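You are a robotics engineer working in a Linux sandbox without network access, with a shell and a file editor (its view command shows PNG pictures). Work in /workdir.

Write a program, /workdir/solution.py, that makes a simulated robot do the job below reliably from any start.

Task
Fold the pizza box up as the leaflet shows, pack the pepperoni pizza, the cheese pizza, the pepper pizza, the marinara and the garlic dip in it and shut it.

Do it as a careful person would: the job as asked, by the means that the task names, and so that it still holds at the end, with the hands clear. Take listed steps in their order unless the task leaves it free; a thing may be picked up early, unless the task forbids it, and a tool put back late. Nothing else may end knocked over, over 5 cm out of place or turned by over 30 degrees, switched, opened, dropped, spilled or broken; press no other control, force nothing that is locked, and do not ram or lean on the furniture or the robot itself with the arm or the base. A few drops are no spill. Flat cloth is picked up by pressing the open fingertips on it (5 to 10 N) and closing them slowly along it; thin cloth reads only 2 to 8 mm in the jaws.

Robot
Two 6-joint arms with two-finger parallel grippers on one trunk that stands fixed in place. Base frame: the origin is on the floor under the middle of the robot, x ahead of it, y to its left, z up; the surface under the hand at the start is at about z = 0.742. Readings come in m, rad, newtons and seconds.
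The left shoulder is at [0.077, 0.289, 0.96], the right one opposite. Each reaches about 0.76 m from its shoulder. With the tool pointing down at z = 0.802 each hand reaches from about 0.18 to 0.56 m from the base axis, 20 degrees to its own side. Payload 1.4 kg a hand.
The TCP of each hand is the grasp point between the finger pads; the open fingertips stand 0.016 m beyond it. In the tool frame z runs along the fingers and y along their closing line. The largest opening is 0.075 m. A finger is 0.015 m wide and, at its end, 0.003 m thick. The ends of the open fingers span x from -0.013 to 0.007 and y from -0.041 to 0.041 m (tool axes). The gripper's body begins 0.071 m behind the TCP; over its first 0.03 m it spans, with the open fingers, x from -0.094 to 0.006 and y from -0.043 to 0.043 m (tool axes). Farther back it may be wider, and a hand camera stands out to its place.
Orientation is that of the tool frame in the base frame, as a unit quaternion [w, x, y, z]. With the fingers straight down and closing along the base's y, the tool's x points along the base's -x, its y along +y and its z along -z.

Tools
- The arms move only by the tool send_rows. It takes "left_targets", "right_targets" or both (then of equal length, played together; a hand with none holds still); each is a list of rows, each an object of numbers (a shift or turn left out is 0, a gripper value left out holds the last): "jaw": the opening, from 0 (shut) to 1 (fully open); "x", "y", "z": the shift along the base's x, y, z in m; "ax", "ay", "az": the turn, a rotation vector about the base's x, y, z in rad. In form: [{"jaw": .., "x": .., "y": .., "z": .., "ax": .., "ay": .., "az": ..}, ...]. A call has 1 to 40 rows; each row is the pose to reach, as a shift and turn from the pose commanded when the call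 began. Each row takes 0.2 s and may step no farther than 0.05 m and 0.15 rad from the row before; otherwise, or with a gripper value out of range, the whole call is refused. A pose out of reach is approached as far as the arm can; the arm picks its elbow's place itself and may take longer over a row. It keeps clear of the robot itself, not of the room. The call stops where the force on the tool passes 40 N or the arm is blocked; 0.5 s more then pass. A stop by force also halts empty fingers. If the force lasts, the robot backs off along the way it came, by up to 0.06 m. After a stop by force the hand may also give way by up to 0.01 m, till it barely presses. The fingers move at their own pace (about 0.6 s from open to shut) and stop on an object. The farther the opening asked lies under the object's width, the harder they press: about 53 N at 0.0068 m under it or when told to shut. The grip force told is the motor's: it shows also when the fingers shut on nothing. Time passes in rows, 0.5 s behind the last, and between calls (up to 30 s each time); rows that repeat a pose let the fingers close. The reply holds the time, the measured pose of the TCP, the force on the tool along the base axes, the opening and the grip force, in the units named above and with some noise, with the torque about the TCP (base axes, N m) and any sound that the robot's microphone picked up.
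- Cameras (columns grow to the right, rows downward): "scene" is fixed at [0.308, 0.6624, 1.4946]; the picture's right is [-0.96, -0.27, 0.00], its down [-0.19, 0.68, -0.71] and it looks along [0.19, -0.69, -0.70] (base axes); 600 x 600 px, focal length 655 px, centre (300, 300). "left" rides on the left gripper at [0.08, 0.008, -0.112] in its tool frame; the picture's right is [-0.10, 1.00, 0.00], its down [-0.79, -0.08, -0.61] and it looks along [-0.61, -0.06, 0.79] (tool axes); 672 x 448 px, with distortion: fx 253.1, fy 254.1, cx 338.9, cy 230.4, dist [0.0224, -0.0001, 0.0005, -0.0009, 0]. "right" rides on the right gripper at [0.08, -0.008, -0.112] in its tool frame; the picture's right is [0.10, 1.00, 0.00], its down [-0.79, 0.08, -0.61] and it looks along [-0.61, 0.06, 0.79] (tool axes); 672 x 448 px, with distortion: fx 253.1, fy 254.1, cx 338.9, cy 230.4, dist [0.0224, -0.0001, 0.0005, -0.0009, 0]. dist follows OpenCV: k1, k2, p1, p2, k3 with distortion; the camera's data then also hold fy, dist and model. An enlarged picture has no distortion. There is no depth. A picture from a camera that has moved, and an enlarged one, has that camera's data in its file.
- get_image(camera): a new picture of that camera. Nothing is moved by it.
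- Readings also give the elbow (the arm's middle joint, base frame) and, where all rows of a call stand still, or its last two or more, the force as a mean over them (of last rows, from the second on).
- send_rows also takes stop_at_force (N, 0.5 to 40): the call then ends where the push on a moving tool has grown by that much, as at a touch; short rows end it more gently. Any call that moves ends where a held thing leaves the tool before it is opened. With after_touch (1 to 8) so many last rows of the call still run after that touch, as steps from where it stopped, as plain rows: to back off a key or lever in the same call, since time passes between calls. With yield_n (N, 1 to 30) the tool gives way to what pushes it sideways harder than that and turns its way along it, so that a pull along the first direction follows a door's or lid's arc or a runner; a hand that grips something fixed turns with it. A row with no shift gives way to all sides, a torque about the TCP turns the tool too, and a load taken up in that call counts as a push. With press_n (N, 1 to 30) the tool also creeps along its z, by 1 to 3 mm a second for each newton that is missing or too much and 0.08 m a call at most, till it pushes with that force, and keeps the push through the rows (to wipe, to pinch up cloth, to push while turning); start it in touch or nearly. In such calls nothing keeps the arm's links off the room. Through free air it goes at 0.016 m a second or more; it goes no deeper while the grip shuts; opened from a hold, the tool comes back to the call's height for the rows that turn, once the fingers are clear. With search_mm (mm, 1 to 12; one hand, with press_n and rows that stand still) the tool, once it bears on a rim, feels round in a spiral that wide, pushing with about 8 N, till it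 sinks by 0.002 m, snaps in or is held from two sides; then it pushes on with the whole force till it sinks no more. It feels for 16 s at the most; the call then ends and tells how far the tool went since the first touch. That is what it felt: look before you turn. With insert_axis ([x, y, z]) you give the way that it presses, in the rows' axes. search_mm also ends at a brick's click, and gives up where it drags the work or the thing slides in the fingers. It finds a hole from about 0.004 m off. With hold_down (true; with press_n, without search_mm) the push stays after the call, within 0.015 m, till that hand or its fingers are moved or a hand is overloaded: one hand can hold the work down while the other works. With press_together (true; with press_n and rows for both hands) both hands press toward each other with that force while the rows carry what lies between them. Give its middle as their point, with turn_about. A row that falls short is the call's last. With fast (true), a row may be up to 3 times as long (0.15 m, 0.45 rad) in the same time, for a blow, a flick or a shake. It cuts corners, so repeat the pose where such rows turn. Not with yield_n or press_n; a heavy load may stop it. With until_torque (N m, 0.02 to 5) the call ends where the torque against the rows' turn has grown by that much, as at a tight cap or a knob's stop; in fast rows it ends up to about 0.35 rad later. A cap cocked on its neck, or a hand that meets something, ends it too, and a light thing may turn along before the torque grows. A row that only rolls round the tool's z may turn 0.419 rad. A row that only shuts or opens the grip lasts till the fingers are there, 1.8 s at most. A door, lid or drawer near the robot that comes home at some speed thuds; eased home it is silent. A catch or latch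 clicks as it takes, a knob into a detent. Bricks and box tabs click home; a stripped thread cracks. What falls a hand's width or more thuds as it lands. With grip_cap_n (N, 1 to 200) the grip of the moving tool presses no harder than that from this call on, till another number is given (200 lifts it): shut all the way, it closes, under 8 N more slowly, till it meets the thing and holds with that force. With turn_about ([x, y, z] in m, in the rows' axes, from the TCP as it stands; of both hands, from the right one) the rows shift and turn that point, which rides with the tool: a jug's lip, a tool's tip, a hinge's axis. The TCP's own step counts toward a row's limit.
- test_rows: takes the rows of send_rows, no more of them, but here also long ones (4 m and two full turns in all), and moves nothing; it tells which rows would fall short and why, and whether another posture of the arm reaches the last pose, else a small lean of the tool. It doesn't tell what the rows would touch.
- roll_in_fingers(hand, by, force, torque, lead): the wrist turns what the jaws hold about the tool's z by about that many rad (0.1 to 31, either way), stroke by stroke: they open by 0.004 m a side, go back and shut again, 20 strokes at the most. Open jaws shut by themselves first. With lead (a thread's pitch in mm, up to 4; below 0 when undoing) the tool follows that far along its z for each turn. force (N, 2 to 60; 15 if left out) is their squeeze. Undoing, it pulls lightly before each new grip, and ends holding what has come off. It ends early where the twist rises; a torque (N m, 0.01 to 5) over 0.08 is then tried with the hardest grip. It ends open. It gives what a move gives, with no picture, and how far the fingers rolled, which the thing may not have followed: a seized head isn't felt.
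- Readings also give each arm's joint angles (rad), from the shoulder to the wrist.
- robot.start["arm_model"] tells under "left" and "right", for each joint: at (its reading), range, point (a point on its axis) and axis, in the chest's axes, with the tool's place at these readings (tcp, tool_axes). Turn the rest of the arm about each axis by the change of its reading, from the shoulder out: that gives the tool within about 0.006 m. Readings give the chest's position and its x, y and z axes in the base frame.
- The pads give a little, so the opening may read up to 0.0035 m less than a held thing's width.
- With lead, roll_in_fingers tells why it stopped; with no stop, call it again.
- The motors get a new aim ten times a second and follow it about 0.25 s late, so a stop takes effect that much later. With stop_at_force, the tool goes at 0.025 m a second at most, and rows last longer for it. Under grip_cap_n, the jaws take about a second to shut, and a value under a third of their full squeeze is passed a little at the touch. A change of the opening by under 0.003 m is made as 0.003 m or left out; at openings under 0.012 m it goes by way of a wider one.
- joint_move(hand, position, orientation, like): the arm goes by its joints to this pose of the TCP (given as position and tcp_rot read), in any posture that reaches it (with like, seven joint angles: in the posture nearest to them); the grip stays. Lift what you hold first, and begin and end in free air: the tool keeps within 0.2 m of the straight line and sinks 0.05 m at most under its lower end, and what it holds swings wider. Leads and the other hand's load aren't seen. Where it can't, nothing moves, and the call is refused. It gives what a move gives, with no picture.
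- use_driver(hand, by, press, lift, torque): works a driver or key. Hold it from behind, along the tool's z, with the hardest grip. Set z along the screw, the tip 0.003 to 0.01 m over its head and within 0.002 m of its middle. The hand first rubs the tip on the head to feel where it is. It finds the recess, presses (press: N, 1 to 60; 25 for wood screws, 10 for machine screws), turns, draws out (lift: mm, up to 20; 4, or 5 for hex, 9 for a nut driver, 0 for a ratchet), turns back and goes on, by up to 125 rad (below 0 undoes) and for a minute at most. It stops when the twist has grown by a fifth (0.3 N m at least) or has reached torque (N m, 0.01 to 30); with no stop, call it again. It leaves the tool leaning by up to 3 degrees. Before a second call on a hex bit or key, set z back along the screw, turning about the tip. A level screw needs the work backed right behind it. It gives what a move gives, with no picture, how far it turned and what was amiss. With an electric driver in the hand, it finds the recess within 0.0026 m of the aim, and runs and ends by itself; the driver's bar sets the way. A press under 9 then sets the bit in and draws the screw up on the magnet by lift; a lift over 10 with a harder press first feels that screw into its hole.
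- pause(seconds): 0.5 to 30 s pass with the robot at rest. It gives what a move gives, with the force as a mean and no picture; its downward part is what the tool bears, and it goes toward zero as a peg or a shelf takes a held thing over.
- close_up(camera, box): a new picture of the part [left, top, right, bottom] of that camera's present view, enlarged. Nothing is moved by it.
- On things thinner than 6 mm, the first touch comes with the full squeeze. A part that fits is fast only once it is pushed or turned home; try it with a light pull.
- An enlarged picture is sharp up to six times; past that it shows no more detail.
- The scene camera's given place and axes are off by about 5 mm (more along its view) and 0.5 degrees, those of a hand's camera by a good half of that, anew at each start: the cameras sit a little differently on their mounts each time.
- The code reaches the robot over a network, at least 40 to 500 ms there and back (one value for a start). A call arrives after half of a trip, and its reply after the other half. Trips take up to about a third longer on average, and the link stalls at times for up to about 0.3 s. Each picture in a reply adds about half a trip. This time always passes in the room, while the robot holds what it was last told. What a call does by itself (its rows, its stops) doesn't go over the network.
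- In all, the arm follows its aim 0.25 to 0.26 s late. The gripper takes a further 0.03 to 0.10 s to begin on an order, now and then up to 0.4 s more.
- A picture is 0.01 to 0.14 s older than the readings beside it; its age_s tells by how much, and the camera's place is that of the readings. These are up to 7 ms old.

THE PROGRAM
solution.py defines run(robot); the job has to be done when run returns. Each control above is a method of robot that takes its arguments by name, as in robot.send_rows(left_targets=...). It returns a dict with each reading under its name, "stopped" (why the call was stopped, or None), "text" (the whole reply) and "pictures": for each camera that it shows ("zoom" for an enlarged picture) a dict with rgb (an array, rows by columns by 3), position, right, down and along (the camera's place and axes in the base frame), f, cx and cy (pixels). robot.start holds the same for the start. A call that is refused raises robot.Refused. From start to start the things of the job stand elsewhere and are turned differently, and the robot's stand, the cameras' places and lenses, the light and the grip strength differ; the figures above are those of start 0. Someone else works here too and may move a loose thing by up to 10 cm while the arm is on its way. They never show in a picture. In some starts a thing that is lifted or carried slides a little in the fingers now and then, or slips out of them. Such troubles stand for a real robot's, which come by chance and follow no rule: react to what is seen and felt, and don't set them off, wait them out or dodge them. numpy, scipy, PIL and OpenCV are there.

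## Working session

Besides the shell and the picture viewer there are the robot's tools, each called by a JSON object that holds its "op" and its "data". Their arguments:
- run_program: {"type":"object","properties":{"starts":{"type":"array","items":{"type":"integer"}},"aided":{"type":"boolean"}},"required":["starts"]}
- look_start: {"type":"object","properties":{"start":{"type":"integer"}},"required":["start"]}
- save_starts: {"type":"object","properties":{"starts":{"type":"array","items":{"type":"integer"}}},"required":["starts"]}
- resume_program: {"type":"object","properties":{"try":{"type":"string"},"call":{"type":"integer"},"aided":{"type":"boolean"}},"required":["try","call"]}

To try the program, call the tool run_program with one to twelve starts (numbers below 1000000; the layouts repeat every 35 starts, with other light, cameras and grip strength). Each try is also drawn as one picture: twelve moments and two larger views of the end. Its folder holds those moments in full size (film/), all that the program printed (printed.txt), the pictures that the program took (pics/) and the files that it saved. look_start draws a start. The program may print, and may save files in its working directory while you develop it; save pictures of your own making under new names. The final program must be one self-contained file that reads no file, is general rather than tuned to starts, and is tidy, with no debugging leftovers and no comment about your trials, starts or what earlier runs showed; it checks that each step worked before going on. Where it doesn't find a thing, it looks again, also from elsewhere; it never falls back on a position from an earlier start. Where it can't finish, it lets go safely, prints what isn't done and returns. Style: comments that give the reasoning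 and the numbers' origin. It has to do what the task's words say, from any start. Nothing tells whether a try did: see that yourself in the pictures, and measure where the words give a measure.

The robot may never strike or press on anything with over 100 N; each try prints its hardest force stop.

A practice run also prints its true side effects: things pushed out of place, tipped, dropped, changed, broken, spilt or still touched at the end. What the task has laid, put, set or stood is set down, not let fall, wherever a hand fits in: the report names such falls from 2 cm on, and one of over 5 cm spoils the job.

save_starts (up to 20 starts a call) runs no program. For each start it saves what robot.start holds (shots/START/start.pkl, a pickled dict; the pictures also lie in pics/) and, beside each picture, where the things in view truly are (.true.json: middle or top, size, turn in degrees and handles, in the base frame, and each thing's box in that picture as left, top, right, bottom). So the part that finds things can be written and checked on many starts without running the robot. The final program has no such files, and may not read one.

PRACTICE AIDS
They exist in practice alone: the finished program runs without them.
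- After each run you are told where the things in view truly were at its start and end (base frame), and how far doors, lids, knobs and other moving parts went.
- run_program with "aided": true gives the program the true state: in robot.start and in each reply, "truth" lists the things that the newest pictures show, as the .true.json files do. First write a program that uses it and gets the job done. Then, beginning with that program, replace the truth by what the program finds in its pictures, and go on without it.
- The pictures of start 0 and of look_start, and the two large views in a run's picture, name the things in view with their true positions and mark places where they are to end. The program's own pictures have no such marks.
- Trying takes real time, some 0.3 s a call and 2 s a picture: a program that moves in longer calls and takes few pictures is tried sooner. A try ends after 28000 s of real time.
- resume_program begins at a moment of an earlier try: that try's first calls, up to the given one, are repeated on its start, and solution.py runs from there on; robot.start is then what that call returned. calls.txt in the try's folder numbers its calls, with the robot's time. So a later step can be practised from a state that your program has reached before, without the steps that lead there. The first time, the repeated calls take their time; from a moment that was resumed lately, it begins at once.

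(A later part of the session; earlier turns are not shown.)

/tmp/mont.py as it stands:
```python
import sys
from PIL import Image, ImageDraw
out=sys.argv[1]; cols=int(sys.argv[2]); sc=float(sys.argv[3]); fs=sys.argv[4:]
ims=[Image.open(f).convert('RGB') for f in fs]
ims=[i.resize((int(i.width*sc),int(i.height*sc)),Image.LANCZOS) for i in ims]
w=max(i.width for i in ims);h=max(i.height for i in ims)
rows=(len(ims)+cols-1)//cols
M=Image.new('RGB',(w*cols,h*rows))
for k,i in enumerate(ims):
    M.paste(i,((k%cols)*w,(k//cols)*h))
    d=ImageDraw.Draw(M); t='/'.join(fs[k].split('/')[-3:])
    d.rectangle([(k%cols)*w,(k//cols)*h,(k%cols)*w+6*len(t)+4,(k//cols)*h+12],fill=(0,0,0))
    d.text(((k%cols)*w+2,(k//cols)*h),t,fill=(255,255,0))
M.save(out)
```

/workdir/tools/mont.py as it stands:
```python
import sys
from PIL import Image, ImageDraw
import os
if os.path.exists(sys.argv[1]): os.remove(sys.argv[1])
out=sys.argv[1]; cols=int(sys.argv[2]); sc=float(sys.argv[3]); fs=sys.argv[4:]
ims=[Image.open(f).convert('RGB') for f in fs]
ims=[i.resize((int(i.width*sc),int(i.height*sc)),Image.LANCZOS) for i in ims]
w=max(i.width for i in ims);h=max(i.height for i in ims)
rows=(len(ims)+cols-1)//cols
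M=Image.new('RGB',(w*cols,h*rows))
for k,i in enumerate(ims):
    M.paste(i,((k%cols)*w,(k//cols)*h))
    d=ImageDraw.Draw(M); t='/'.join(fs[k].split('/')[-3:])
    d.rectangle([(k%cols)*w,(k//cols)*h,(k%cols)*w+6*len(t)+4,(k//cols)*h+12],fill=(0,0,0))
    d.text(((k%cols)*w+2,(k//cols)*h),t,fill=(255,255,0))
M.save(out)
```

{"op": "run_program", "data": {"starts": [2,12], "aided": true}}

```text
start 2: the program ran to its end; ended at 3148 s after 894 calls; force stops 0; side effects: fd pile was pushed out of place; fd tray was pushed out of place; pz box left dust is still touched; picture: runs/072_start2/film.png
truly, at the start (base frame, m): pizza box middle [0.453, -0.175, 0.735], turned -87.0 degrees; pepperoni pizza middle [0.572, 0.089, 0.751], turned -84.0 degrees; pizza box inside top [0.454, -0.175, 0.736], turned -87.0 degrees; cheese pizza middle [0.499, 0.082, 0.751], turned -83.0 degrees; pepper pizza middle [0.425, 0.076, 0.751], turned -86.0 degrees; marinara middle [0.35, 0.11, 0.752], turned -85.0 degrees; garlic dip middle [0.356, 0.031, 0.752], turned -85.0 degrees; pizza box inner wall middle [0.296, -0.182, 0.735], turned to 0.0 degrees (shut 90.0, open 0.0); pizza box wall top middle [0.323, -0.181, 0.735], turned to -0.0 degrees (shut 90.0, open 0.0); pizza box front wall middle [0.351, -0.179, 0.735], turned to -0.0 degrees (shut 90.0, open 0.0); pizza box left front ear middle [0.345, -0.064, 0.735], turned to -0.0 degrees (shut 90.0, open 0.0); wooden serving board middle [0.458, 0.079, 0.737], turned -85.0 degrees; orange t-shirt middle [0.357, 0.324, 0.76], its own corners (two of the hem, then the upper outer ends) [[0.386, 0.272, 0.739], [0.336, 0.292, 0.735], [0.389, 0.337, 0.735], [0.212, 0.306, 0.741]], the middle of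 its top edge [0.314, 0.359, 0.735], 20% lying open; pizza box right front ear middle [0.355, -0.295, 0.735], turned to -0.0 degrees (shut 90.0, open 0.0); pizza box left side middle [0.447, -0.059, 0.735], turned to 0.0 degrees (shut 90.0, open 0.0); pizza box right side middle [0.458, -0.291, 0.735], turned to 0.0 degrees (shut 90.0, open 0.0)
truly, at the end (base frame, m): pizza box middle [0.081, -0.187, 0.643], turned -101.0 degrees; pepperoni pizza middle [0.572, 0.091, 0.751], turned -84.0 degrees; cheese pizza middle [0.498, 0.084, 0.751], turned -82.0 degrees; pepper pizza middle [0.424, 0.078, 0.751], turned -85.0 degrees; marinara middle [0.349, 0.111, 0.752], turned -85.0 degrees; garlic dip middle [0.356, 0.031, 0.752], turned -85.0 degrees; orange t-shirt middle [0.357, 0.324, 0.76], its own corners (two of the hem, then the upper outer ends) [[0.386, 0.272, 0.739], [0.336, 0.292, 0.735], [0.389, 0.337, 0.735], [0.212, 0.306, 0.741]], the middle of its top edge [0.314, 0.359, 0.735], 20% lying open; pizza box lid flap middle [0.19, -0.344, 0.813], turned to 62.0 degrees (shut 90.0, open 0.0); folded orange t-shirt middle [0.363, -0.493, 0.765], turned -77.0 degrees; folded orange t-shirt middle [0.366, -0.495, 0.744], turned -79.0 degrees; pizza box left lid wing middle [0.186, -0.224, 0.812], turned to 75.2 degrees (shut 90.0, open 0.0); pizza box lid middle [0.188, -0.292, 0.748], turned to 14.6 degrees (shut 90.0, open 0.0); pizza box right lid wing middle [0.157, -0.361, 0.702], turned to 91.5 degrees (shut 90.0, open 0.0); crayons middle [0.553, 0.337, 0.743], turned -77.0 degrees; pizza box back wall middle [0.16, -0.232, 0.68], turned to 34.6 degrees (shut 90.0, open 0.0); yo-yo middle [0.575, 0.234, 0.749], turned -83.0 degrees
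truly, parts that move: pizza box inner wall turns from 90 (shut) to 0 (open) degrees: 0 at the start, 0 to 154.7 on the way, 96.6 at the end; pizza box wall top turns from 90 (shut) to 0 (open) degrees: -0 at the start, -0.3 to 84.4 on the way, 82.4 at the end; pizza box front wall turns from 90 (shut) to 0 (open) degrees: -0 at the start, -1.9 to 90.7 on the way, 89.5 at the end; pizza box left front ear turns from 90 (shut) to 0 (open) degrees: -0 at the start, -35.6 to 137.6 on the way, 89.6 at the end; pizza box right front ear turns from 90 (shut) to 0 (open) degrees: -0 at the start, -17.2 to 140 on the way, 89.6 at the end; pizza box left side turns from 90 (shut) to 0 (open) degrees: 0 at the start, 0 to 149.9 on the way, 89 at the end; pizza box right side turns from 90 (shut) to 0 (open) degrees: 0 at the start, 0 to 143.9 on the way, 91.5 at the end; pizza box left back ear turns from 90 (shut) to 0 (open) degrees: 0 at the start, -36.1 to 145.1 on the way, 86.4 at the end
Trouble when trying to shut the lid: the box isn't to be found

start 12: the program ran to its end; ended at 2225 s after 622 calls; force stops 0; side effects: none; picture: runs/072_start12/film.png
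truly, at the start (base frame, m): pizza box middle [0.35, -0.038, 0.739], turned -97.0 degrees; pepperoni pizza middle [0.585, 0.218, 0.755], turned -84.0 degrees; pizza box inside top [0.351, -0.038, 0.74], turned -97.0 degrees; cheese pizza middle [0.511, 0.211, 0.755], turned -82.0 degrees; pepper pizza middle [0.437, 0.204, 0.755], turned -85.0 degrees; marinara middle [0.362, 0.237, 0.756], turned -85.0 degrees; garlic dip middle [0.369, 0.157, 0.756], turned -85.0 degrees; pizza box front wall middle [0.249, -0.025, 0.739], turned to -0.0 degrees (shut 90.0, open 0.0); pizza box wall top middle [0.221, -0.022, 0.739], turned to -0.0 degrees (shut 90.0, open 0.0); pizza box inner wall middle [0.194, -0.018, 0.739], turned to -0.0 degrees (shut 90.0, open 0.0); pizza box right front ear middle [0.234, -0.14, 0.739], turned to -0.0 degrees (shut 90.0, open 0.0); wooden serving board middle [0.47, 0.207, 0.741], turned -85.0 degrees; pizza box right side middle [0.336, -0.153, 0.739], turned to 0.0 degrees (shut 90.0, open 0.0); orange t-shirt middle [0.35, 0.442, 0.764], its own corners (two of the hem, then the upper outer ends) [[0.378, 0.389, 0.743], [0.329, 0.41, 0.739], [0.383, 0.454, 0.739], [0.205, 0.426, 0.745]], the middle of its top edge [0.308, 0.478, 0.739], 20% lying open; pizza box left front ear middle [0.262, 0.09, 0.739], turned to -0.0 degrees (shut 90.0, open 0.0); pizza box left side middle [0.364, 0.078, 0.739], turned to 0.0 degrees (shut 90.0, open 0.0)
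truly, at the end (base frame, m): pizza box middle [0.236, 0.0, 0.739], turned -96.0 degrees; pepperoni pizza middle [0.585, 0.219, 0.755], turned -84.0 degrees; pizza box inside top [0.238, -0.001, 0.741], turned -96.0 degrees; cheese pizza middle [0.511, 0.211, 0.755], turned -82.0 degrees; pepper pizza middle [0.437, 0.204, 0.755], turned -85.0 degrees; marinara middle [0.362, 0.237, 0.756], turned -84.0 degrees; garlic dip middle [0.37, 0.157, 0.756], turned -84.0 degrees; pizza box right back ear middle [0.302, -0.072, 0.764], turned to 89.4 degrees (shut 90.0, open 0.0); pizza box left back ear middle [0.318, 0.055, 0.764], turned to 87.0 degrees (shut 90.0, open 0.0); pizza box back wall middle [0.337, -0.012, 0.739], turned to -0.0 degrees (shut 90.0, open 0.0); folded orange t-shirt middle [0.397, -0.326, 0.769], turned -83.0 degrees; pizza box lid middle [0.432, -0.023, 0.739], turned to 0.0 degrees (shut 90.0, open 0.0); folded orange t-shirt middle [0.395, -0.334, 0.748], turned -86.0 degrees; pizza box right lid wing middle [0.424, -0.128, 0.739], turned to 0.2 degrees (shut 90.0, open 0.0); pizza box right side middle [0.226, -0.092, 0.764], turned to 89.6 degrees (shut 90.0, open 0.0); pizza box left lid wing middle [0.447, 0.082, 0.739], turned to 0.2 degrees (shut 90.0, open 0.0)
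truly, parts that move: pizza box front wall turns from 90 (shut) to 0 (open) degrees: -0 at the start, -2.3 to 90.7 on the way, 89.5 at the end; pizza box wall top turns from 90 (shut) to 0 (open) degrees: -0 at the start, -0.1 to 85 on the way, 83.6 at the end; pizza box inner wall turns from 90 (shut) to 0 (open) degrees: -0 at the start, -0 to 154.7 on the way, 95.5 at the end; pizza box right front ear turns from 90 (shut) to 0 (open) degrees: -0 at the start, -26.3 to 140 on the way, 89.6 at the end; pizza box right side turns from 90 (shut) to 0 (open) degrees: 0 at the start, 0 to 147.2 on the way, 89.6 at the end; pizza box left front ear turns from 90 (shut) to 0 (open) degrees: -0 at the start, -48.5 to 140.5 on the way, 89.6 at the end; pizza box left side turns from 90 (shut) to 0 (open) degrees: 0 at the start, 0 to 153.3 on the way, 89.8 at the end; pizza box right back ear turns from 90 (shut) to 0 (open) degrees: 0 at the start, -26.8 to 155.1 on the way, 89.4 at the end
Trouble when trying to fold the left side up: the right hand has missed the card
Trouble when trying to fold the right side up: the left hand has missed the card
Trouble when trying to fold the right side up: the left hand has missed the card
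```

```bash
cd /workdir; for d in $(ls -dt runs/* | head -2); do echo $d; grep "JOB\|TROUBLE\|Error\|LOST" $d/log.txt | cut -c1-150; done
```

```text
runs/072_start2
JOB fold the left side up #0 -> 89
JOB fold the right side up #0 -> 85
JOB fold the left front ear in #0 -> 83
JOB fold the right front ear in #0 -> 68
JOB fold the right front ear in #1 -> 85
JOB fold the right back ear in #0 -> 63
JOB fold the right back ear in #1 -> 82
JOB fold the right back ear in #2 -> 86
JOB fold the left back ear in #0 -> 54
JOB fold the left back ear in #1 -> 81
JOB fold the left back ear in #2 -> 83
JOB fold the left back ear in #3 -> 83
JOB fold the left back ear in #4 -> 86
JOB roll the front wall over and lock it #0 -> 0
JOB roll the front wall over and lock it #1 -> 0
JOB roll the front wall over and lock it #2 -> 1
JOB fold the lid's left flap #0 -> 90
JOB fold the lid's right flap #0 -> 91
JOB fold the lid's front flap #0 -> 67
JOB raise the back wall and the lid #0 -> 41
JOB raise the back wall and the lid #1 -> 43
  look 855_left q=0.11/0.34back,L,lid/0.19/0.15back,front,inner LOST T back=42 lf=88 lid=23 box=(214 -242 735 y24 t0)
  look 855_left q=0.09/0.10back,L,lid/0.26/0.15back,lid,R LOST 
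  look 855_left q=0.42/0.35back,lid/0.39/0.34back,front,inner LOST 
  look 855_left q=0.23/0.15back,L,lid/0.15/0.17back,L,lid LOST 
  look 857_left q=0.14/0.14back,L,lid/0.28/0.28back,lid,R LOST T back=40 lid=22
  look 857_left q=0.25/0.16back,L,lid/0.32/0.11back,L,lid LOST 
  look 857_left q=0.27/0.27back,lid,R/0.26/0.26back,lid,R LOST 
  look 857_left q=0.12/0.09back,L,lid/0.10/0.12back,L,lid LOST 
  look 859_left q=0.25/0.21back,L,lid/0.23/0.22back,L,lid LOST T lbe=86 box=(217 -240 735 y21 t0)
  look 859_left q=0.06/0.11back,front,inner/0.30/0.29back,front,inner LOST 
  look 859_left q=0.24/0.24back,lid,R/0.25/0.25back,lid,R LOST 
  look 859_left q=0.23/0.14back,front,inner/0.39/0.23back,front,inner LOST 
  look 861_left q=0.18/0.10back,front,inner/0.24/0.24back,front,inner LOST 
  look 861_left q=0.22/0.15back,L,lid/0.25/0.16back,L,lid LOST 
  look 861_left q=0.22/0.15back,L,lid/0.28/0.15back,L,lid LOST 
  look 861_left q=0.10/0.10back,L,lid/0.15/0.10back,L,lid LOST 
  look 863_scene q=0.36/0.45 LOST T back=38 lid=20 lip=63 box=(218 -239 735 y21 t0)
  look 863_scene q=0.38/0.39 LOST 
  look 863_scene q=0.41/0.38 LOST 
  look 865_left q=0.05/0.05back,L,lid/0.17/0.18back,front,inner LOST T back=46 lid=24 box=(178 -271 735 y18 t0)
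  look 865_left q=0.34/0.34back,lid,R/0.34/0.30back,lid,R LOST 
  look 865_left q=0.26/0.38back,L,lid/0.37back,front,inner/0.29/0.23back,front,inner LOST 
  look 865_left q=0.33/0.27back,lid,R/0.31 LOST 
  look 867_left q=0.07/0.07back,front,inner/0.07/0.05back,front,inner LOST T back=41 box=(158 -295 735 y30 t0)
  look 867_left q=0.24/0.13back,L,lid/0.23/0.16back,L,lid LOST 
  look 867_left q=0.22/0.35back,front,inner/0.34/0.23back,front,inner LOST 
  look 867_left q=0.19/0.18back,L,lid/0.19/0.18back,L,lid LOST 
  look 869_left q=0.25/0.20back,L,lid/0.25/0.19back,front,inner LOST T back=35 lf=79 lid=14 lip=62 box=(81 -187 645 y-13 t41)
  look 869_left q=0.00/0.00 LOST 
  look 869_left q=0.00/0.00 LOST 
  look 869_left q=0.00/0.00 LOST 
  look 871_left q=0.01/0.00back,front,inner/0.01/0.00back,L,lid LOST 
  look 871_left q=0.45/0.48 LOST 
  look 871_left q=0.18/0.08back,lid/0.24/0.08back,L,lid LOST 
  look 871_left q=0.15/0.17back,front,inner/0.42 LOST 
  look 873_scene q=0.29/0.30 LOST T lf=78 lid=15 box=(81 -186 645 y-13 t41)
  look 873_scene q=0.41/0.41 LOST 
  look 873_scene q=0.36/0.40 LOST 
TROUBLE shut the lid the box isn't to be found
  look 876_left q=0.01/0.00back,front,inner/0.07/0.07back,L,lid LOST T lf=77 box=(81 -186 644 y-13 t41)
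  look 876_left q=0.37/0.44 LOST 
  look 876_left q=0.49/0.28/0.14back,L,lid LOST 
  look 876_left q=0.29/0.18back,front,inner/0.43 LOST 
  look 878_left q=0.10/0.00back,front,inner/0.21/0.00back,front,inner LOST T box=(81 -186 644 y-12 t42)
  look 878_left q=0.00/0.00back,lid/0.00/0.00back,lid LOST 
  look 878_left q=0.11/0.11back,front,inner/0.11/0.11back,front,inner LOST 
  look 878_left q=0.11/0.11back,front,inner/0.22 LOST 
  look 880_left q=0.25/0.25back,L,lid/0.24/0.19back,L,lid LOST 
  look 880_left q=0.00/0.00 LOST 
  look 880_left q=0.00/0.00 LOST 
  look 880_left q=0.00/0.00 LOST 
  look 882_left q=0.01/0.00back,front,inner/0.08/0.08back,L,lid LOST 
  look 882_left q=0.41/0.48 LOST 
  look 882_left q=0.08/0.09back,L,lid/0.17/0.11back,front,inner LOST 
  look 882_left q=0.31/0.27 LOST 
  look 884_scene q=0.35/0.47 LOST T lf=76
  look 884_scene q=0.28/0.00 LOST 
  look 884_scene q=0.00/0.00/0.00back,lid LOST 
  look 886_left q=0.03/0.01back,L,lid/0.06/0.06back,L,lid LOST 
  look 886_left q=0.47/0.46 LOST 
  look 886_left q=0.08/0.08back,L,lid/0.24/0.17back,lid LOST 
  look 886_left q=0.19/0.20back,front,inner/0.27/0.26back,front,inner LOST 
  look 888_left q=0.01/0.00back,front,inner/0.17/0.00back,front,inner LOST 
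  look 888_left q=0.00/0.00back,lid/0.00/0.00back,lid LOST 
  look 888_left q=0.11/0.11back,front,inner/0.11/0.11back,front,inner LOST 
  look 888_left q=0.27/0.25 LOST 
  look 890_left q=0.23/0.22back,L,lid/0.22/0.24back,front,inner LOST T box=(81 -187 644 y-12 t42)
  look 890_left q=0.00/0.00 LOST 
  look 890_left q=0.00/0.00 LOST 
  look 890_left q=0.00/0.00 LOST 
  look 892_left q=0.01/0.00back,front,inner/0.05/0.05back,L,lid LOST T lf=75
  look 892_left q=0.23/0.15back,front,inner/0.27/0.36back,front,inner LOST 
  look 892_left q=0.09/0.09back,L,lid/0.24/0.11back,L,lid LOST 
  look 892_left q=0.45/0.24/0.17back,front,inner LOST 
  look 894_scene q=0.16/0.44 LOST T box=(81 -187 643 y-11 t42)
  look 894_scene q=0.54/0.39 LOST 
  look 894_scene q=0.00/0.17back,lid/0.01/0.20back,lid LOST 
runs/072_start12
TROUBLE fold the left side up the right hand has missed the card
  look 045_right q=0.16/0.08back,front,inner/0.06back,front,inner/0.16/0.08back,front,inner/0.10back,front,inner LOST T L=11 box=(391 -82 739 y11 t0)
JOB fold the left side up #0 -> 15
JOB fold the left side up #1 -> 91
TROUBLE fold the right side up the left hand has missed the card
JOB fold the right side up #0 -> 18
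TROUBLE fold the right side up the left hand has missed the card
JOB fold the right side up #1 -> 15
JOB fold the right side up #2 -> 88
JOB fold the left front ear in #0 -> 46
JOB fold the left front ear in #1 -> 85
JOB fold the right front ear in #0 -> 46
JOB fold the right front ear in #1 -> 85
JOB fold the right back ear in #0 -> 84
JOB fold the right back ear in #1 -> 89
JOB fold the left back ear in #0 -> 85
JOB fold the left back ear in #1 -> 87
JOB roll the front wall over and lock it #0 -> 1
JOB fold the lid's left flap #0 -> 3
JOB fold the lid's left flap #1 -> 3
JOB fold the lid's left flap #2 -> 3
JOB fold the lid's left flap #3 -> 3
JOB fold the lid's left flap #4 -> 3
```

```bash
cd /workdir && for d in runs/072_start2 runs/072_start12; do echo $d; ls -l --time-style=+%H:%M:%S $d/mark_* $d/log.txt $d/film.png $d/calls.txt| awk '{print $6,$7}' | sed 's/runs[^ ]*\///' | sort | tr '\n' ' '; echo; ls $d/pics | grep -c png; done; nproc; du -sh runs; sed -n 1,75p runs/072_start12/log.txt | grep -v "^out of\|MARK" | cut -c1-185
```

```text
runs/072_start2
00:00:00 calls.txt 00:00:00 film.png 06:20:28 mark_0.pkl 06:23:52 mark_1.pkl 06:26:50 mark_2.pkl 06:29:05 mark_3.pkl 06:32:55 mark_4.pkl 06:39:32 mark_5.pkl 06:50:57 mark_6.pkl 07:02:41 mark_7.pkl 07:05:31 mark_8.pkl 07:07:55 mark_9.pkl 07:11:28 mark_10.pkl 07:17:29 mark_11.pkl 07:19:07 mark_swung.pkl 07:27:46 log.txt 
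144
runs/072_start12
00:00:00 calls.txt 00:00:00 film.png 06:20:29 mark_0.pkl 06:24:56 mark_1.pkl 06:31:22 mark_2.pkl 06:36:13 mark_3.pkl 06:40:51 mark_4.pkl 06:45:04 mark_5.pkl 06:49:07 mark_6.pkl 06:56:08 mark_7.pkl 07:05:22 log.txt 
99
2
1.7G	runs
  look 000_scene q=0.89/0.89front,inner,top E dbox=[1.6 3.2 0.5 0.2] T box=(350 -38 739 y-7 t0)
  look 003_left q=0.96 E dbox=[-5.6  1.2 -1.4 -0. ] 
  look 012_right q=0.95 E dbox=[-1.   1.7 -0.5  0.3] 
chose left 0.0 prise_path (left 27 0 0 0 4) None
#25 caught l tip [ -4.2 107.5  -3.6] err [-4.2  0.9 -2.6] rot [ 1.7  0.3 -0.4] F [ 0.   5.8 26.3] gap 66.7/14 T box=(350 -35 739 y-7 t0)
#27 lifted l tip [ -3.4 108.    9.9] err [-3.4  6.4 -6.6] rot [ 1.8  0.7 -0.2] F [ 1.1  3.4 25.1] gap 50.2/7 T L=35 box=(349 -36 739 y-7 t0)
  look 031_left q=0.96 E dbox=[ 2.   3.  -1.3  0.6] T L=15 box=(349 -37 739 y-7 t0)
chose right 4.9 fold_path (left (0 50 -15 0 13 64) 155 {lbe:-22 lfe:-22}) None
TROUBLE fold the left side up the right hand has missed the card
  look 045_right q=0.16/0.08back,front,inner/0.06back,front,inner/0.16/0.08back,front,inner/0.10back,front,inner LOST T L=11 box=(391 -82 739 y11 t0)
  look 045_right q=0.97 E L=15(11) dbox=[ 1.8  0.1 -1.2  0. ] 
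JOB fold the left side up #0 -> 15
chose right 0.0 prise_path (left 27 0 0 0 3) None
  look 047_right q=0.97 E L=14(11) 
#54 caught r tip [  2.2 103.9  -2.6] err [ 2.2 -2.7 -2.2] rot [ 0.2 -0.7 -0.2] F [-1.   8.5 26. ] gap 65.0/14 T box=(391 -80 739 y11 t0)
#56 lifted r tip [  3.3 104.4  11.1] err [ 3.3  2.7 -5.5] rot [-0.  -2.   0.3] F [-1.1  4.5 22.5] gap 49.7/7 T L=46 box=(391 -82 739 y10 t0)
  look 060_right q=0.97  T L=22 box=(390 -83 739 y11 t0)
chose right 1.8 fold_path (left (-25 50 0 0 18 59) 155 {lbe:-22 lfe:-22}) None
#67 over r tip [-23.3  65.5  22. ] err [1.7 3.1 8.5] rot [ 0.5 -0.1 -0.2] F [-0.4  1.1  4.7] gap 5.3/34 T L=143 lbe=-12 lfe=-12 box=(393 -81 739 y10 t0)
  look 071_right q=0.98  T L=92 lbe=-26 lfe=-26 box=(390 -80 739 y10 t0)
JOB fold the left side up #1 -> 91
chose left 0.2 slide_path (left (35 50 0 0 23 0) (400 -41 738)) None
#79 work [0. 0. 0.] l tip [ 76.3 110.1  26.3] err [-0.7 -0.8 -0.1] rot [ 0.1 -0.1 -0.2] F [-3.   1.1  0.2] gap 1.9/59 T L=91 box=(401 -48 740 y-8 t0)
  look 082_left q=0.97 E dbox=[ 3.3  3.6 -1.4  1.2] T box=(401 -48 739 y-8 t0)
chose right 12.9 prise_path (right 27 0 0 180 4) None
  look 085_right q=0.94 E dbox=[ 0.7  3.2 -1.1  0.9] 
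#89 caught r tip [  -2.9 -106.2   -0.6] err [-2.9  0.4  0.4] rot [-1.5  0.3 -0.1] F [-4.4 -7.3 29.5] gap 70.3/16 T box=(401 -50 739 y-7 t0)
#91 lifted r tip [  -3.1 -108.8   12. ] err [-3.1 -7.2 -4.5] rot [-2.5  0.6 -0.1] F [-1.6 -4.  26.2] gap 48.5/6 T R=36 box=(401 -49 739 y-7 t0)
  look 095_right q=0.98  T R=18
chose left 16.5 fold_path (right (0 50 28 180 14 80) 155 {rbe:-22 rfe:-22}) None
TROUBLE fold the right side up the left hand has missed the card
  look 111_left q=0.96 E R=18(13) T R=13 box=(405 -71 739 y-2 t0)
JOB fold the right side up #0 -> 18
chose left 0.2 slide_path (left (35 50 0 0 23 0) (400 -41 738)) None
#118 work [0.2 0.2 0.4] l tip [ 31.9 115.1  24.3] err [-2.9 -0.  -2. ] rot [ 0.   0.4 -0.2] F [-0.2 -0.6 -0.2] gap 1.9/59 T L=90 box=(397 -48 739 y-7 t0)
chose left 25.8 fold_path (right (0 50 28 180 13 80) 155 {rbe:-22 rfe:-22}) None
TROUBLE fold the right side up the left hand has missed the card
  look 134_left q=0.96  T box=(403 -65 739 y-4 t0)
JOB fold the right side up #1 -> 15
chose left 0.2 slide_path (left (35 50 0 0 23 0) (400 -41 738)) None
#140 work [0. 0. 0.] l tip [ 34.7 108.   24. ] err [ 0.2 -2.9 -2.3] rot [-0.1 -0.4  0. ] F [ 1.2 -1.5  1.4] gap 1.9/59 T box=(399 -50 739 y-7 t0)
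chose right 23.1 prise_path (right 27 0 0 180 5) None
#151 caught r tip [  -0.1 -106.6   -0.2] err [-0.1 -0.1  1.3] rot [-2.3 -0.9  0.7] F [-1.6 -8.1 26.8] gap 67.9/17 T box=(398 -53 739 y-7 t0)
#153 lifted r tip [   1.  -102.8   12.2] err [ 1.  -1.2 -4.3] rot [-1.6 -0.5  0.4] F [-1.2 -3.7 26. ] gap 49.0/6 T R=50 box=(399 -48 739 y-7 t0)
  look 157_right q=0.97  T R=25 box=(399 -47 739 y-7 t0)
chose left 17.1 fold_path (right (0 50 28 180 13 65) 155 {rbe:-22 rfe:-22}) None
#170 over l tip [  3.7 -56.6  25.3] err [-2.4  0.3  9.2] rot [-0.5 -0.9 -0.7] F [ 0.3 -1.   2.7] gap 4.1/40 T R=142 rbe=-10 rfe=-10 box=(398 -47 740 y-8 t1)
  look 174_left q=0.97 E rfe=-22? T R=88 rbe=-13 box=(398 -49 739 y-7 t0)
  look 176_left q=0.96 E rfe=-22? 
JOB fold the right side up #2 -> 88
chose left 21.2 fold_path (left front ear (22 40 90 0 23 0) 78 {L:88} (0 92 0)) [ 235. -105.    0.]
#192 over l tip [-82.7  52.9  25.6] err [-0.9 -0.4 -0.5] rot [-0.5  0.7  0. ] F [0.4 0.  5. ] gap 1.9/59 T L=87 lfe=78
  look 199_left q=0.98  T lfe=45
JOB fold the left front ear in #0 -> 46
chose left 0.8 fold_path (left front ear (22 40 90 180 23 0) 141 {L:88} (0 92 0)) [ 170. -105.    0.]
#211 over l tip [-41.5  69.6  24.7] err [ 1.   2.4 -1. ] rot [-0.   0.4 -0. ] F [-0.1  1.2  0.9] gap 1.9/60 T L=88 lfe=140
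  look 218_left q=0.97  T lfe=84
JOB fold the left front ear in #1 -> 85
chose right 22.6 fold_path (right front ear (-22 40 -105 180 23 0) 78 {R:88} (0 -92 0)) [170. 105.   0.]
  look 224_right q=0.95  T rfe=-12 box=(397 -49 739 y-7 t0)
#229 over r tip [-83.8 -46.4  25. ] err [-0.7  1.1 -2. ] rot [0.  0.1 0.7] F [3.3 0.3 3.4] gap 2.2/59 T R=86 rfe=77
  look 236_right q=0.97  T R=87 rfe=45
JOB fold the right front ear in #0 -> 46
chose right 1.6 fold_path (right front ear (-22 40 -90 0 23 0) 141 {R:88} (0 -92 0)) [235. 105.   0.]
#247 over r tip [-40.9 -67.9  24.5] err [ 1.6 -0.7 -1.1] rot [ 0.1 -0.1  0.5] F [0.4 0.3 1.5] gap 1.9/59 T R=88 rfe=140
  look 254_right q=0.98  T rfe=84
JOB fold the right front ear in #1 -> 85
chose right 4.1 fold_path (right back ear (22 40 90 180 23 0) 142 {R:88} (0 -92 0)) [-150.   70.    0.]
#270 over r tip [ 43.1 -68.3  26.2] err [ 1.1 -0.6  0.6] rot [-0.4  0.5 -0.2] F [-0.7  0.5  2. ] gap 1.9/59 T rbe=142 box=(397 -49 740 y-7 t1)
  look 277_right q=0.97  T rbe=85 box=(397 -49 739 y-7 t0)
```

```bash
cd /workdir && cat > tools/lg <<'E'
#!/bin/bash
# lg dir from to : the log between two marks, without the routine lines
awk -v a="MARK $2 " -v b="MARK $3 " 'index($0,b){exit} f{print} index($0,a){f=1}' /workdir/runs/$1/log.txt | grep -v "^out of" | grep -v "${V:-XXX}" | sed -e 's/  */ /g' -e 's/\[ /[/g' | cut -c1-${W:-170}
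E
chmod +x tools/lg; tools/lg 072_start12 7 99 | head -22; echo; echo ==== 2; V='work\|look' tools/lg 072_start2 4 6 | grep -v JOB
```

```text
chose left 0.2 slide_path (left (35 50 0 0 23 0) (232 -22 738)) None
 look 486_left q=0.93 T front=89 inner=96
#490 work [0. 0. 0.] l tip [-139.3 97.1 24.1] err [-0.1 2.5 -2.3] rot [0.6 0.2 0.4] F [1.1 -1.4 -0.8] gap 1.9/59 T front=90 box=(236 -21 739 y-7 t0)
 look 493_left q=0.83 E dbox=[-0.4 0.1 -0.7 1.3] T box=(236 -20 739 y-7 t0)
chose left 2.1 prise_path (left flap 27 -40 0 0 4) None
#502 caught l tip [156.9 92.3 -4.1] err [-2.9 -1.8 -3.1] rot [1.7 -0.1 -0.5] F [1.9 4.7 23.7] gap 65.0/5 T box=(236 -18 739 y-7 t0)
#504 lifted l tip [158.7 80.2 7.4] err [-1.1 -8.1 -8.6] rot [-1.7 -0.6 0.9] F [0.8 3. 24.5] gap 46.6/0 T box=(236 -17 739 y-6 t0)
 look 508_left q=0.83 T box=(236 -17 739 y-7 t0)
chose left 1.5 prise_path (left flap 27 -40 0 0 4) None
 look 510_left q=0.95 E dbox=[0.5 3. -0.7 1.2] 
#514 caught l tip [154.8 91.8 -4.7] err [-5. -2.3 -3.7] rot [1.7 -0. -0.8] F [0.7 4.1 27.6] gap 63.1/8 T box=(237 -13 739 y-6 t0)
#516 lifted l tip [156.4 80.7 6.8] err [-3.3 -7.7 -9.3] rot [-1.8 0.3 1.1] F [-0.6 4.3 25. ] gap 46.8/0 T box=(237 -12 739 y-6 t0)
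 look 520_left q=0.83 E dbox=[0.5 0.3 -0.7 0.5] 
JOB fold the lid's left flap #0 -> 3
chose left 1.3 prise_path (left flap 27 -40 0 0 3) None
#525 caught l tip [156.4 91.9 -4.4] err [-3.4 -2.2 -4. ] rot [0.8 0.5 -0.3] F [1.2 4.7 28. ] gap 64.8/8 T box=(237 -10 739 y-6 t0)
#527 lifted l tip [157.8 80.5 7.3] err [-1.9 -7.8 -8.8] rot [-1.4 -0. 1. ] F [-0.7 4.6 26.3] gap 47.3/0 T box=(237 -9 739 y-6 t0)
 look 531_left q=0.84 
chose left 1.9 prise_path (left flap 27 -40 0 0 3) None
 look 533_left q=0.95 E dbox=[0.3 3. -0.8 0.5] 
#536 caught l tip [156.3 92.2 -4.4] err [-3.5 -1.9 -4. ] rot [0.8 0.3 -0.5] F [-0.3 4.6 26.1] gap 64.8/7 T box=(237 -6 739 y-6 t0)
#538 lifted l tip [158. 80.6 7.3] err [-1.7 -7.7 -8.8] rot [-1.7 0.2 1.2] F [-0.6 4.5 25.6] gap 47.5/0 T box=(238 -5 739 y-6 t0)

==== 2
chose right 16.5 fold_path (right back ear (22 40 90 180 23 0) 107 {R:88} (0 -92 0)) [-150. 70. -0.]
#165 over r tip [64.7 -55.9 24.1] err [2.9 -1.8 -2. ] rot [-1.2 -0.5 0. ] F [1.8 -0.7 4.5] gap 2.2/59 T R=89 rbe=107 box=(407 -175 735 y3 t0)
chose right 2.6 fold_path (right back ear (22 40 105 0 23 0) 155 {R:88} (0 -92 0)) [-150. 70. -0.]
#188 over r tip [57.9 -44.6 29.7] err [26. 28.4 3.5] rot [4.4 -1.4 -12.1] F [-1.7 5.3 2. ] gap 2.9/59 T R=77 rbe=134 box=(416 -157 736 y10 t0)
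chose right 0.8 fold_path (right back ear (22 40 90 0 23 0) 158 {R:88} (0 -92 0)) [-150. 70. -0.]
#206 over r tip [45.8 -64.1 24.9] err [9.3 13.3 -0.3] rot [2.4 -0.4 -10.5] F [2.7 3. 5.3] gap 2.9/59 T R=86 rbe=142 rfe=83 box=(413 -162 736 y8 t0)
MARK 5 call 214 t 915.90
chose right 29.3 fold_path (left back ear (-22 40 -105 0 23 0) 92 {L:88} (0 92 0)) [-105. 75. -0.]
#226 over r tip [72.9 44.8 26. ] err [1. -1.7 -1.1] rot [0.1 -0.4 -0. ] F [0.4 -1.3 2.3] gap 2.0/59 T L=89 lbe=92
chose right 9.4 fold_path (left back ear (-22 40 -90 180 23 0) 155 {L:88} (0 92 0)) [-105. 75. -0.]
 TEXT left hand out of reach, approached as far as the arm can: row 9 (row 9: the arm would meet the robot's body; short by 0.02 m and 0.07 rad)
#246 over r tip [41.2 42.5 26.7] err [3.9 -33. 1.4] rot [-6.2 0.9 7. ] F [4.1 -3.6 5. ] gap 2.3/59 T L=81 lbe=134 box=(397 -182 736 y-3 t1)
chose right 8.8 fold_path (left back ear (-22 40 -90 180 23 0) 158 {L:88} (0 92 0)) [-105. 75. -0.]
#264 over r tip [40.6 47.6 24.9] err [4.2 -29.8 -0.3] rot [-5.4 0.8 8.8] F [2. -4.9 3.4] gap 2.5/59 T L=81 lbe=137 box=(393 -192 735 y-7 t0)
chose right 8.9 fold_path (left back ear (-22 40 -90 180 23 0) 161 {L:88} (0 92 0)) [-105. 75. -0.]
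#282 over r tip [38.9 44.4 26.3] err [3.2 -35. 1.1] rot [-6.5 1. 9.7] F [0.2 -5.9 3.2] gap 2.7/59 T L=80 lbe=136 box=(373 -207 736 y-17 t1)
chose right 5.8 fold_path (left back ear (-22 40 -90 180 23 0) 164 {L:88} (0 92 0)) [-105. 75. -0.]
 TEXT left hand out of reach, approached as far as the arm can: row 9 (row 9: the arm would meet the robot's body; short by 0.025 m and 0.087 rad)
#304 over r tip [39.7 54.6 29. ] err [4.6 -26.7 3.9] rot [-6. 0. 8.7] F [2.5 -4. 4.6] gap 2.5/59 T L=81 lbe=144 box=(360 -215 736 y-24 t1)
```

```bash
cd /workdir && tools/lg 072_start2 6 7 | sed -e 's/ rot \[[^]]*\]//' | awk '!/work/ || / T /'
```

```text
chose right 0.2 slide_path (left (35 50 0 0 23 0) (400 -183 734)) None
#318 work [0. 0. 0.] r tip [5. 161.3 25.3] err [-3.2 -0.7 -0.9] F [-3.2 -0.7 -0.8] gap 2.0/59 T L=82 box=(410 -175 735 y3 t0)
chose left 2.9 tip_path (left (35 50 -15 0 28 0) front 70) None
#327 tipped l tip [-55.5 91.4 124.8] err [1.3 -3.1 5.6] F [-0.7 1. 2.6] gap 2.0/59 T front=68 lfe=85 R=84 box=(365 -185 810 y3 t70)
 snap 328 
 look 331_left q=0.96 T lfe=81 box=(410 -179 735 y3 t0)
chose right 0.0 fold_path (inner (0 47 0 0 17 57) 95 {front:32}) None
 look 334_right q=0.89 T front=32
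#339 over r tip [-103.8 -1.4 57.7] err [2.3 -1.4 3.9] F [-1.1 0. 1.1] gap 2.3/25 T front=39 inner=72 top=15 box=(409 -177 735 y3 t0)
 look 342_right q=0.95 T box=(410 -180 735 y3 t0)
chose right 2.5 double_path (inner (0 -10 0 0) 162 {front:3 top:6}) [170. 105. -0.]
 look 348_right q=0.92 E top=-2(5) inner=39(35) T front=27 inner=35 top=5
#355 work [-0.1 0. 0.9] r tip [-142.1 2.5 52.6] err [5. 2.5 0.8] F [-0.2 0.1 0.4] gap 0.2/0 T inner=42 top=6
#359 work [0.9 -0.2 -0.3] r tip [-140.2 -1.7 51.8] err [-4.2 -1.7 -0.7] F [-2.4 -1. 1.5] gap 0.0/0 T front=28 inner=43 top=7
#362 work [1. -0. -0.7] r tip [-129.6 -1.4 48.6] err [-1.6 -1.4 -0.4] F [-2.2 -0.9 2.3] gap 0.0/0 T front=29 inner=51 top=9
#367 work [1.6 0.2 -0.7] r tip [-124.7 -1.5 40.7] err [-4.5 -1.5 -1.9] F [-3.4 0.4 3.7] gap 0.0/0 T front=34 inner=52 box=(411 -180 735 y3 t0)
#373 work [6.6 0.1 -4.7] r tip [-124.7 -5.7 31.2] err [-11.4 -5.7 -2.3] F [-7.8 -0.5 5.4] gap 0.0/0 T front=27 inner=60 top=12 box=(412 -181 735 y3 t0)
#379 work [11.1 3.4 -6.5] r tip [-113.4 -7.5 19.4] err [-5.4 -7.5 -2.8] F [-10.5 -5.9 4.9] gap 0.0/0 T front=13 inner=72 top=14 box=(427 -179 735 y5 t0
#385 work [9.7 5.3 -4.2] r tip [-109.1 -2.2 7.9] err [-4. -2.2 -1.5] F [-11.1 -5.8 3.5] gap 0.0/0 T front=0 inner=83 box=(432 -175 735 y4 t0)
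#387 doubled r tip [-118.3 -2. 2.4] err [-13.2 -2. -7. ] F [-2.1 -0.1 1.8] gap 0.0/0 T front=22 inner=66 top=9
 look 393_right q=0.90 E inner=56(46) T inner=46
JOB roll the front wall over and lock it #0 -> 0
chose left 5.3 double_path (inner (15 -10 15 180) 162 {front:3 top:6}) [170. -105. 0.3]
 TEXT left hand out of reach, approached as far as the arm can: row 35 (row 35: the arm would meet the other arm; short by 0.006 m and 0.017 rad)
 look 398_left q=0.81 E top=-0(5) inner=54(46) T top=5
 TEXT left hand out of reach, approached as far as the arm can: row 1 (row 1: the arm would meet the other arm; short by 0.005 m and 0.017 rad)
#405 work [4.4 -3.9 -11. ] l tip [-140.9 16.4 47. ] err [3.8 1.4 0.7] F [-1.2 0.4 0.8] gap 0.4/0 T inner=51 top=6
#408 work [4.1 -3.8 -10.9] l tip [-136.9 15.4 43.3] err [-1.9 0.4 -2.9] F [-1.3 3.3 1.3] gap 0.4/0 T front=23 inner=54
#411 work [4.3 -3.7 -11.1] l tip [-130.2 15.5 41.8] err [-3.3 0.5 -1.2] F [-3.4 3.6 1.8] gap 0.4/0 T inner=61 top=8
#417 work [7. -3.3 -11.6] l tip [-126.7 15.3 37.8] err [-7.4 0.3 0.3] F [-6.8 3.4 3.7] gap 0.2/0 T front=24 inner=64 top=9
#423 work [8.4 -3.1 -12. ] l tip [-122.9 15.9 34.1] err [-10.1 0.9 4.4] F [-8.4 1.4 4.6] gap 0.0/0 T front=21 inner=81 top=13
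#429 work [8.3 -2.8 -11.5] l tip [-122.7 16.4 23.2] err [-14.8 1.4 3. ] F [-7.9 2.8 4.2] gap 0.0/0 T front=10 inner=105
#435 work [7.6 -2.9 -11.1] l tip [-121.8 18.1 13.3] err [-16.7 3.1 3.9] F [-7.2 0.4 4.8] gap 0.0/0 T front=0 inner=118 box=(433 -173 735 y4 t0)
#437 doubled l tip [-131.8 18.9 14. ] err [-26.7 3.9 4.6] F [-1.8 -1.3 1.4] gap 0.4/0 T inner=91 top=8 box=(434 -173 735 y4 t0)
 TEXT left hand out of reach, approached as far as the arm can: row 1 (row 1: the arm would meet the other arm; short by 0.006 m and 0.017 rad)
 look 443_left q=0.24/0.09back,front,inner/0.09back,front,inner/0.93 E front=6(18) T front=18 lfe=82 box=(452 -148 735 y-5 t0)
JOB roll the front wall over and lock it #1 -> 0
chose right 0.2 slide_path (right (-35 50 0 180 23 0) (420 -182 735)) None
 look 446_right q=0.95 E front=6(18) inner=76(66) T inner=66
#450 work [0. 0. 0.] r tip [29.4 -116.5 25.3] err [-0.2 1.4 -1. ] F [1.5 0.7 0.1] gap 2.0/58 T top=5 box=(434 -170 735 y3 t0)
 look 453_right q=0.91 E inner=72(66) T box=(434 -171 735 y3 t0)
chose right 2.2 double_path (inner (0 -10 0 0) 162 {front:3 top:6}) [170. 105. 0.]
 look 459_right q=0.90 E inner=70(66) 
#465 work [0.4 0.1 0.9] r tip [-132. 0.1 47.8] err [3.3 0.1 1.2] F [-1.1 -0.2 -0.6] gap 0.0/0 T front=19 inner=69
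#466 work [-0.4 0.2 0.1] r tip [-132. 0.4 43.1] err [-3.5 0.4 -1.1] F [-1.7 -0.3 0.8] gap 0.0/0 T front=17 inner=71
#469 work [1.1 -0.2 -0.4] r tip [-128. -1.7 37.8] err [-6. -1.7 -2.2] F [-1.9 0.2 0.8] gap 0.0/0 T inner=81 top=6
#475 work [2.9 0.2 -2. ] r tip [-118.6 -2. 33.5] err [-2.6 -2. -0.7] F [-4.4 -1.5 2.1] gap 0.0/0 T front=16 inner=104 top=10
#479 work [3.6 0.5 -3.1] r tip [-114.9 -1.9 25.1] err [-3.9 -1.9 -1.9] F [-5.6 -2.6 2.9] gap 0.0/0 T front=11 inner=124 top=11
#485 work [2.5 0.8 -2.4] r tip [-99.6 3.4 19.7] err [7.7 3.4 1.1] F [-2.3 -1.8 2.3] gap 0.0/0 T front=10 inner=146 lfe=83 top=12
#491 work [0.2 -0.8 -3.4] r tip [-102.1 3.2 10.5] err [3. 3.2 1.1] F [-0.8 1.2 3.3] gap 0.0/0 T front=0 inner=154 lfe=82
#493 doubled r tip [-102.6 3.9 9.3] err [2.6 3.9 -0.1] F [-1.6 0. 5. ] gap 0.0/1 T inner=155
chose left 4.6 roll_path ((0 -24 38 180)) [30. -35. 0.]
 look 501_right q=0.88 T front=12 inner=93
 look 504_left q=0.84 T top=6
#511 work [1.5 0.1 0.9] l tip [-87.5 -5.9 24.9] err [4.6 -5.9 7.4] F [-1.5 0.4 0.5] gap 73.6/0 T front=22 top=5
#517 work [-0.2 2. 1.8] l tip [-86.4 4. 22.9] err [1.4 4. -3.1] F [-0.3 -1.1 -1.6] gap 73.6/0 T front=23
#523 work [-0.2 1.1 2.6] l tip [-80.1 3.7 34.3] err [-0.2 3.7 -3.9] F [-1.5 -0.1 -2.3] gap 73.6/1 T front=36
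#528 work [0.8 0.4 2.4] l tip [-70.5 1.8 46. ] err [-1.2 1.8 -2. ] F [-2.5 1.7 -1.5] gap 73.8/1 T front=50
#532 work [1.9 -0.3 1.4] l tip [-57.6 1.9 53.4] err [0.1 1.9 -0.9] F [-3.9 2.9 -2.6] gap 74.0/1 T front=66 lfe=85 R=83 rfe=85
#538 work [4. -1.4 0.1] l tip [-49.1 0.7 54.2] err [-2. 0.7 -2.7] F [-4.8 1.7 0.3] gap 74.0/1 T front=77 lfe=87 rfe=87
#539 work [4. -1.3 0.3] l tip [-44. 0. 57.3] err [2.9 0. -0.8] F [-1.7 -2. -0.1] gap 74.0/1 T front=88 lfe=89 rfe=89
#543 work [1.7 0.2 1.8] l tip [-59.1 -0.9 52.7] err [2.2 -0.9 1.7] F [-2.3 -0.6 -1.3] gap 41.2/1 T box=(435 -171 735 y3 t0)
#546 work [-0.8 -0.9 -3.3] l tip [-67.7 -3.4 46.1] err [-3.7 -3.4 3.9] F [0.3 0.7 2.9] gap 35.5/0 T front=83 inner=109 lfe=88 R=84 rfe=88 top=6
#547 work [-0.2 -1. -3.9] l tip [-64.1 -2.3 34.6] err [0.9 -2.3 -1.4] F [-1.7 2. 3.7] gap 32.4/0 T front=88 inner=124 lfe=89 R=87 rfe=89 top=8
#549 work [-0.2 -0.4 -3.8] l tip [-66.9 -1.7 27.8] err [-0.5 -1.7 -0. ] F [-0.6 0. 3.8] gap 24.3/7 T front=90 inner=134 lfe=90 R=88 rfe=90 top=12
#550 shut l tip [-75.5 0.7 22.7] err [-2.2 0.7 -1.3] F [2.3 -2.5 9.1] gap 8.3/60 T front=91 inner=124 R=89 top=54
ridge 3.96 (-55, 30, 0)
 look 553_right q=0.95 T inner=122 L=89 top=57
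#556 press 9.5 r tip [-67. -58.9 48.9] err [3.5 -3.9 -4.6] F [-1.3 1.5 20.8] gap 0.0/32 T front=90 inner=112 top=68 box=(433 -169 735 y4 t0)
 TEXT heard: click, click
#558 press 9.5 r tip [-66.3 -59.8 46.4] err [4.2 -4.8 -7.1] F [-2.4 0.7 28. ] gap 0.0/32 T inner=101 top=80
#561 home r tip [-65.9 -59.9 45.8] err [4.6 -4.9 -7.7] F [-2.1 0.3 29.5] gap 0.0/32 T inner=96 top=84
JOB roll the front wall over and lock it #2 -> 1
```

```bash
cd /workdir && V=LOST tools/lg 072_start2 10 99 | sed -e 's/ rot \[[^]]*\]//' | head -48; d=runs/072_start2; python3 tools/mont.py v/m.png 4 0.45 $(ls $d/snap_* | tail -n +2 | head -8)
```

```text
chose right 0.2 slide_path (left (35 50 0 0 23 0) (340 -185 735)) None
 look 672_right q=0.88 E dbox=[-13.1 -3.1 -0.3 -1.1] T front=90
#676 work [0. 0. 0.] r tip [146.9 91.9 26.1] err [3.6 1.6 -0.4] F [-0.9 0.2 -0.2] gap 2.0/59 T box=(359 -175 736 y3 t1)
 look 679_right q=0.93 E dbox=[-11.7 -9.7 -0.2 -1. ] T box=(359 -175 735 y3 t0)
chose right 6.6 tip_path (left (35 50 -48 0 28 0) back 60) None
 look 681_right q=0.70 E dbox=[-15.1 -6.9 -0.2 -0.9] 
#684 tipped r tip [102.7 96.7 41.3] err [9.9 4.2 8. ] F [-3. -1.5 2.6] gap 2.0/59 T back=54 lbe=87 lid=4 box=(397 -172 803 y4 t58)
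 snap 685 T back=55 lid=3
 look 689_right q=0.88 E dbox=[-9.8 -8. -0.2 -1.4] T back=23 lbe=86 lid=0 box=(360 -173 735 y3 t0)
chose right 0.2 slide_path (left (35 50 0 0 23 0) (315 -186 735)) None
 look 691_right q=0.85 
#695 work [0. 0. 0.] r tip [1.4 89.4 26.6] err [1. 2.2 0.2] F [0.6 -0.8 0.1] gap 2.0/59 T box=(329 -179 736 y3 t1)
 look 698_right q=0.87 T lip=64 box=(329 -179 735 y3 t0)
chose left 2.4 raise_path (1 (-21 79 57)) [-25. 35. 0.]
 look 703_left q=0.60/0.58rf E dbox=[-13.6 -5.9 -0.2 -1.1] 
#710 work [-0.7 1.3 1.7] l tip [243.9 58.5 26. ] err [0.6 -1.5 4.5] F [1.6 -1.6 -1.2] gap 0.0/12 
#717 work [-0.8 -1.4 0.5] l tip [188. 62.4 26.8] err [1.6 2.4 -0.6] F [3.5 0.7 -0.6] gap 0.0/12 
#720 work [-1.3 -2.5 0. ] l tip [160.1 61.4 37.1] err [1.1 1.4 1. ] F [3.5 2. -1.8] gap 0.0/12 T back=44 box=(328 -179 735 y3 t0)
#723 work [-1.8 -3.1 -0.4] l tip [138.9 61.2 45.7] err [0.6 1.2 -0.3] F [3.9 3.3 0.2] gap 0.0/12 T back=56 lbe=87 lid=4
#725 work [-1.8 -3.6 -1. ] l tip [116.1 60.8 52. ] err [-1.9 0.8 -3.2] F [3.3 1.6 -0.7] gap 0.0/12 T back=72 lbe=88
#734 work [-5.2 -2. 3.1] l tip [100.2 63.4 58. ] err [4.4 3.4 -3.7] F [6.5 3.8 -2.8] gap 0.0/12 T back=86 lbe=89 lid=-8
 snap 736 
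 look 742_left q=0.82/0.91lip T lbe=87 lid=0 lip=52 rbe=86 box=(327 -178 735 y3 t0)
JOB raise the back wall and the lid #0 -> 41
chose left 2.1 raise_path (1 (-0 82 57)) [5. -30. 0.]
 look 745_right q=0.82 T back=42
 look 748_left q=0.60/0.60rf 
#754 work [-0.5 0.4 1. ] l tip [170. 58. 40.9] err [-1.6 -2. 4.3] F [0.7 -0.3 0.7] gap 0.0/32 T box=(327 -179 735 y3 t0)
#759 work [0.1 -0.5 0.4] l tip [149.3 61.1 46.5] err [2.6 1.1 1.6] F [3. -0.4 0.7] gap 0.0/32 
#761 work [-0.5 -0.9 0.1] l tip [126.3 61.6 50.4] err [0.7 1.6 -2.4] F [3.6 -0.2 -1. ] gap 0.0/32 T rbe=87
#763 work [-0.7 -1.2 -0.1] l tip [105. 60.1 56.7] err [0.2 0.1 -2.3] F [2.8 0. -0.4] gap 0.0/32 T back=76 lbe=88 rbe=88
#765 work [-0.8 -0.9 -0. ] l tip [86.4 60.3 59.7] err [2.7 0.3 -2.4] F [2.1 -1.4 -1.2] gap 0.0/32 T back=88 lbe=89 rbe=89
 snap 767 T inner=97 top=82
 look 773_left q=0.91 T lbe=87 rbe=86 box=(328 -178 735 y3 t0)
JOB raise the back wall and the lid #1 -> 43
MARK 11 call 774 t 2735.40
shut 45.58 left ['(1 50 12)', '(-1 0 33)', '(1 10 -90)']
 look 777_right q=0.89 E dbox=[-12.3 -8.4 -0.1 -1.2] T back=43
#783 work [-2.8 -1.8 -0.4] l tip [197.5 54.6 104. ] err [16.2 4.3 11. ] F [5.7 1.5 1. ] gap 71.8/2 T lf=87 R=91 rbe=87 box=(334 -184 735 y-2 t0)
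#795 work [-2.2 -2.1 -1.6] l tip [95.7 54.8 157.7] err [2.4 4.5 -0.6] F [2. 3.2 3.1] gap 71.6/1 T lid=4 R=92 rbe=89 box=(336 -188 735 y-5 t0)
#803 work [-1.8 -0.5 0.3] l tip [-0.1 50.1 158.4] err [0.1 -0.2 -0.2] F [2. 0. 0.2] gap 71.6/1 T lid=28 lip=53 box=(332 -184 739 y-2 t3)
#807 work [-2.5 -0.2 0. ] l tip [-40.1 49.9 126.6] err [3.2 -1. 2.1] F [2.5 0.7 0.9] gap 68.9/2 T lid=47 box=(328 -183 735 y-1 t0)
 snap 810 T back=90 lbe=90 lid=46 box=(320 -183 735 y6 t0)
#811 stop r tip [100.4 50.5 -4. ] err [-4.6 -3.2 -3.5] F [-0.3 -0.1 17.3] gap 0.2/0 T rbe=90 box=(320 -183 735 y7 t0)
 snap 812 
MARK swung call 813 t 2803.00
#822 work [-1.3 -1.1 -3.3] l tip [-29.4 49. 106.7] err [6.2 -1.9 6.9] F [-0.1 1.8 5.5] gap 68.2/5 T back=88 lbe=89 lid=44 lip=64 box=(316 -189 735 y8 
 snap 823 
```

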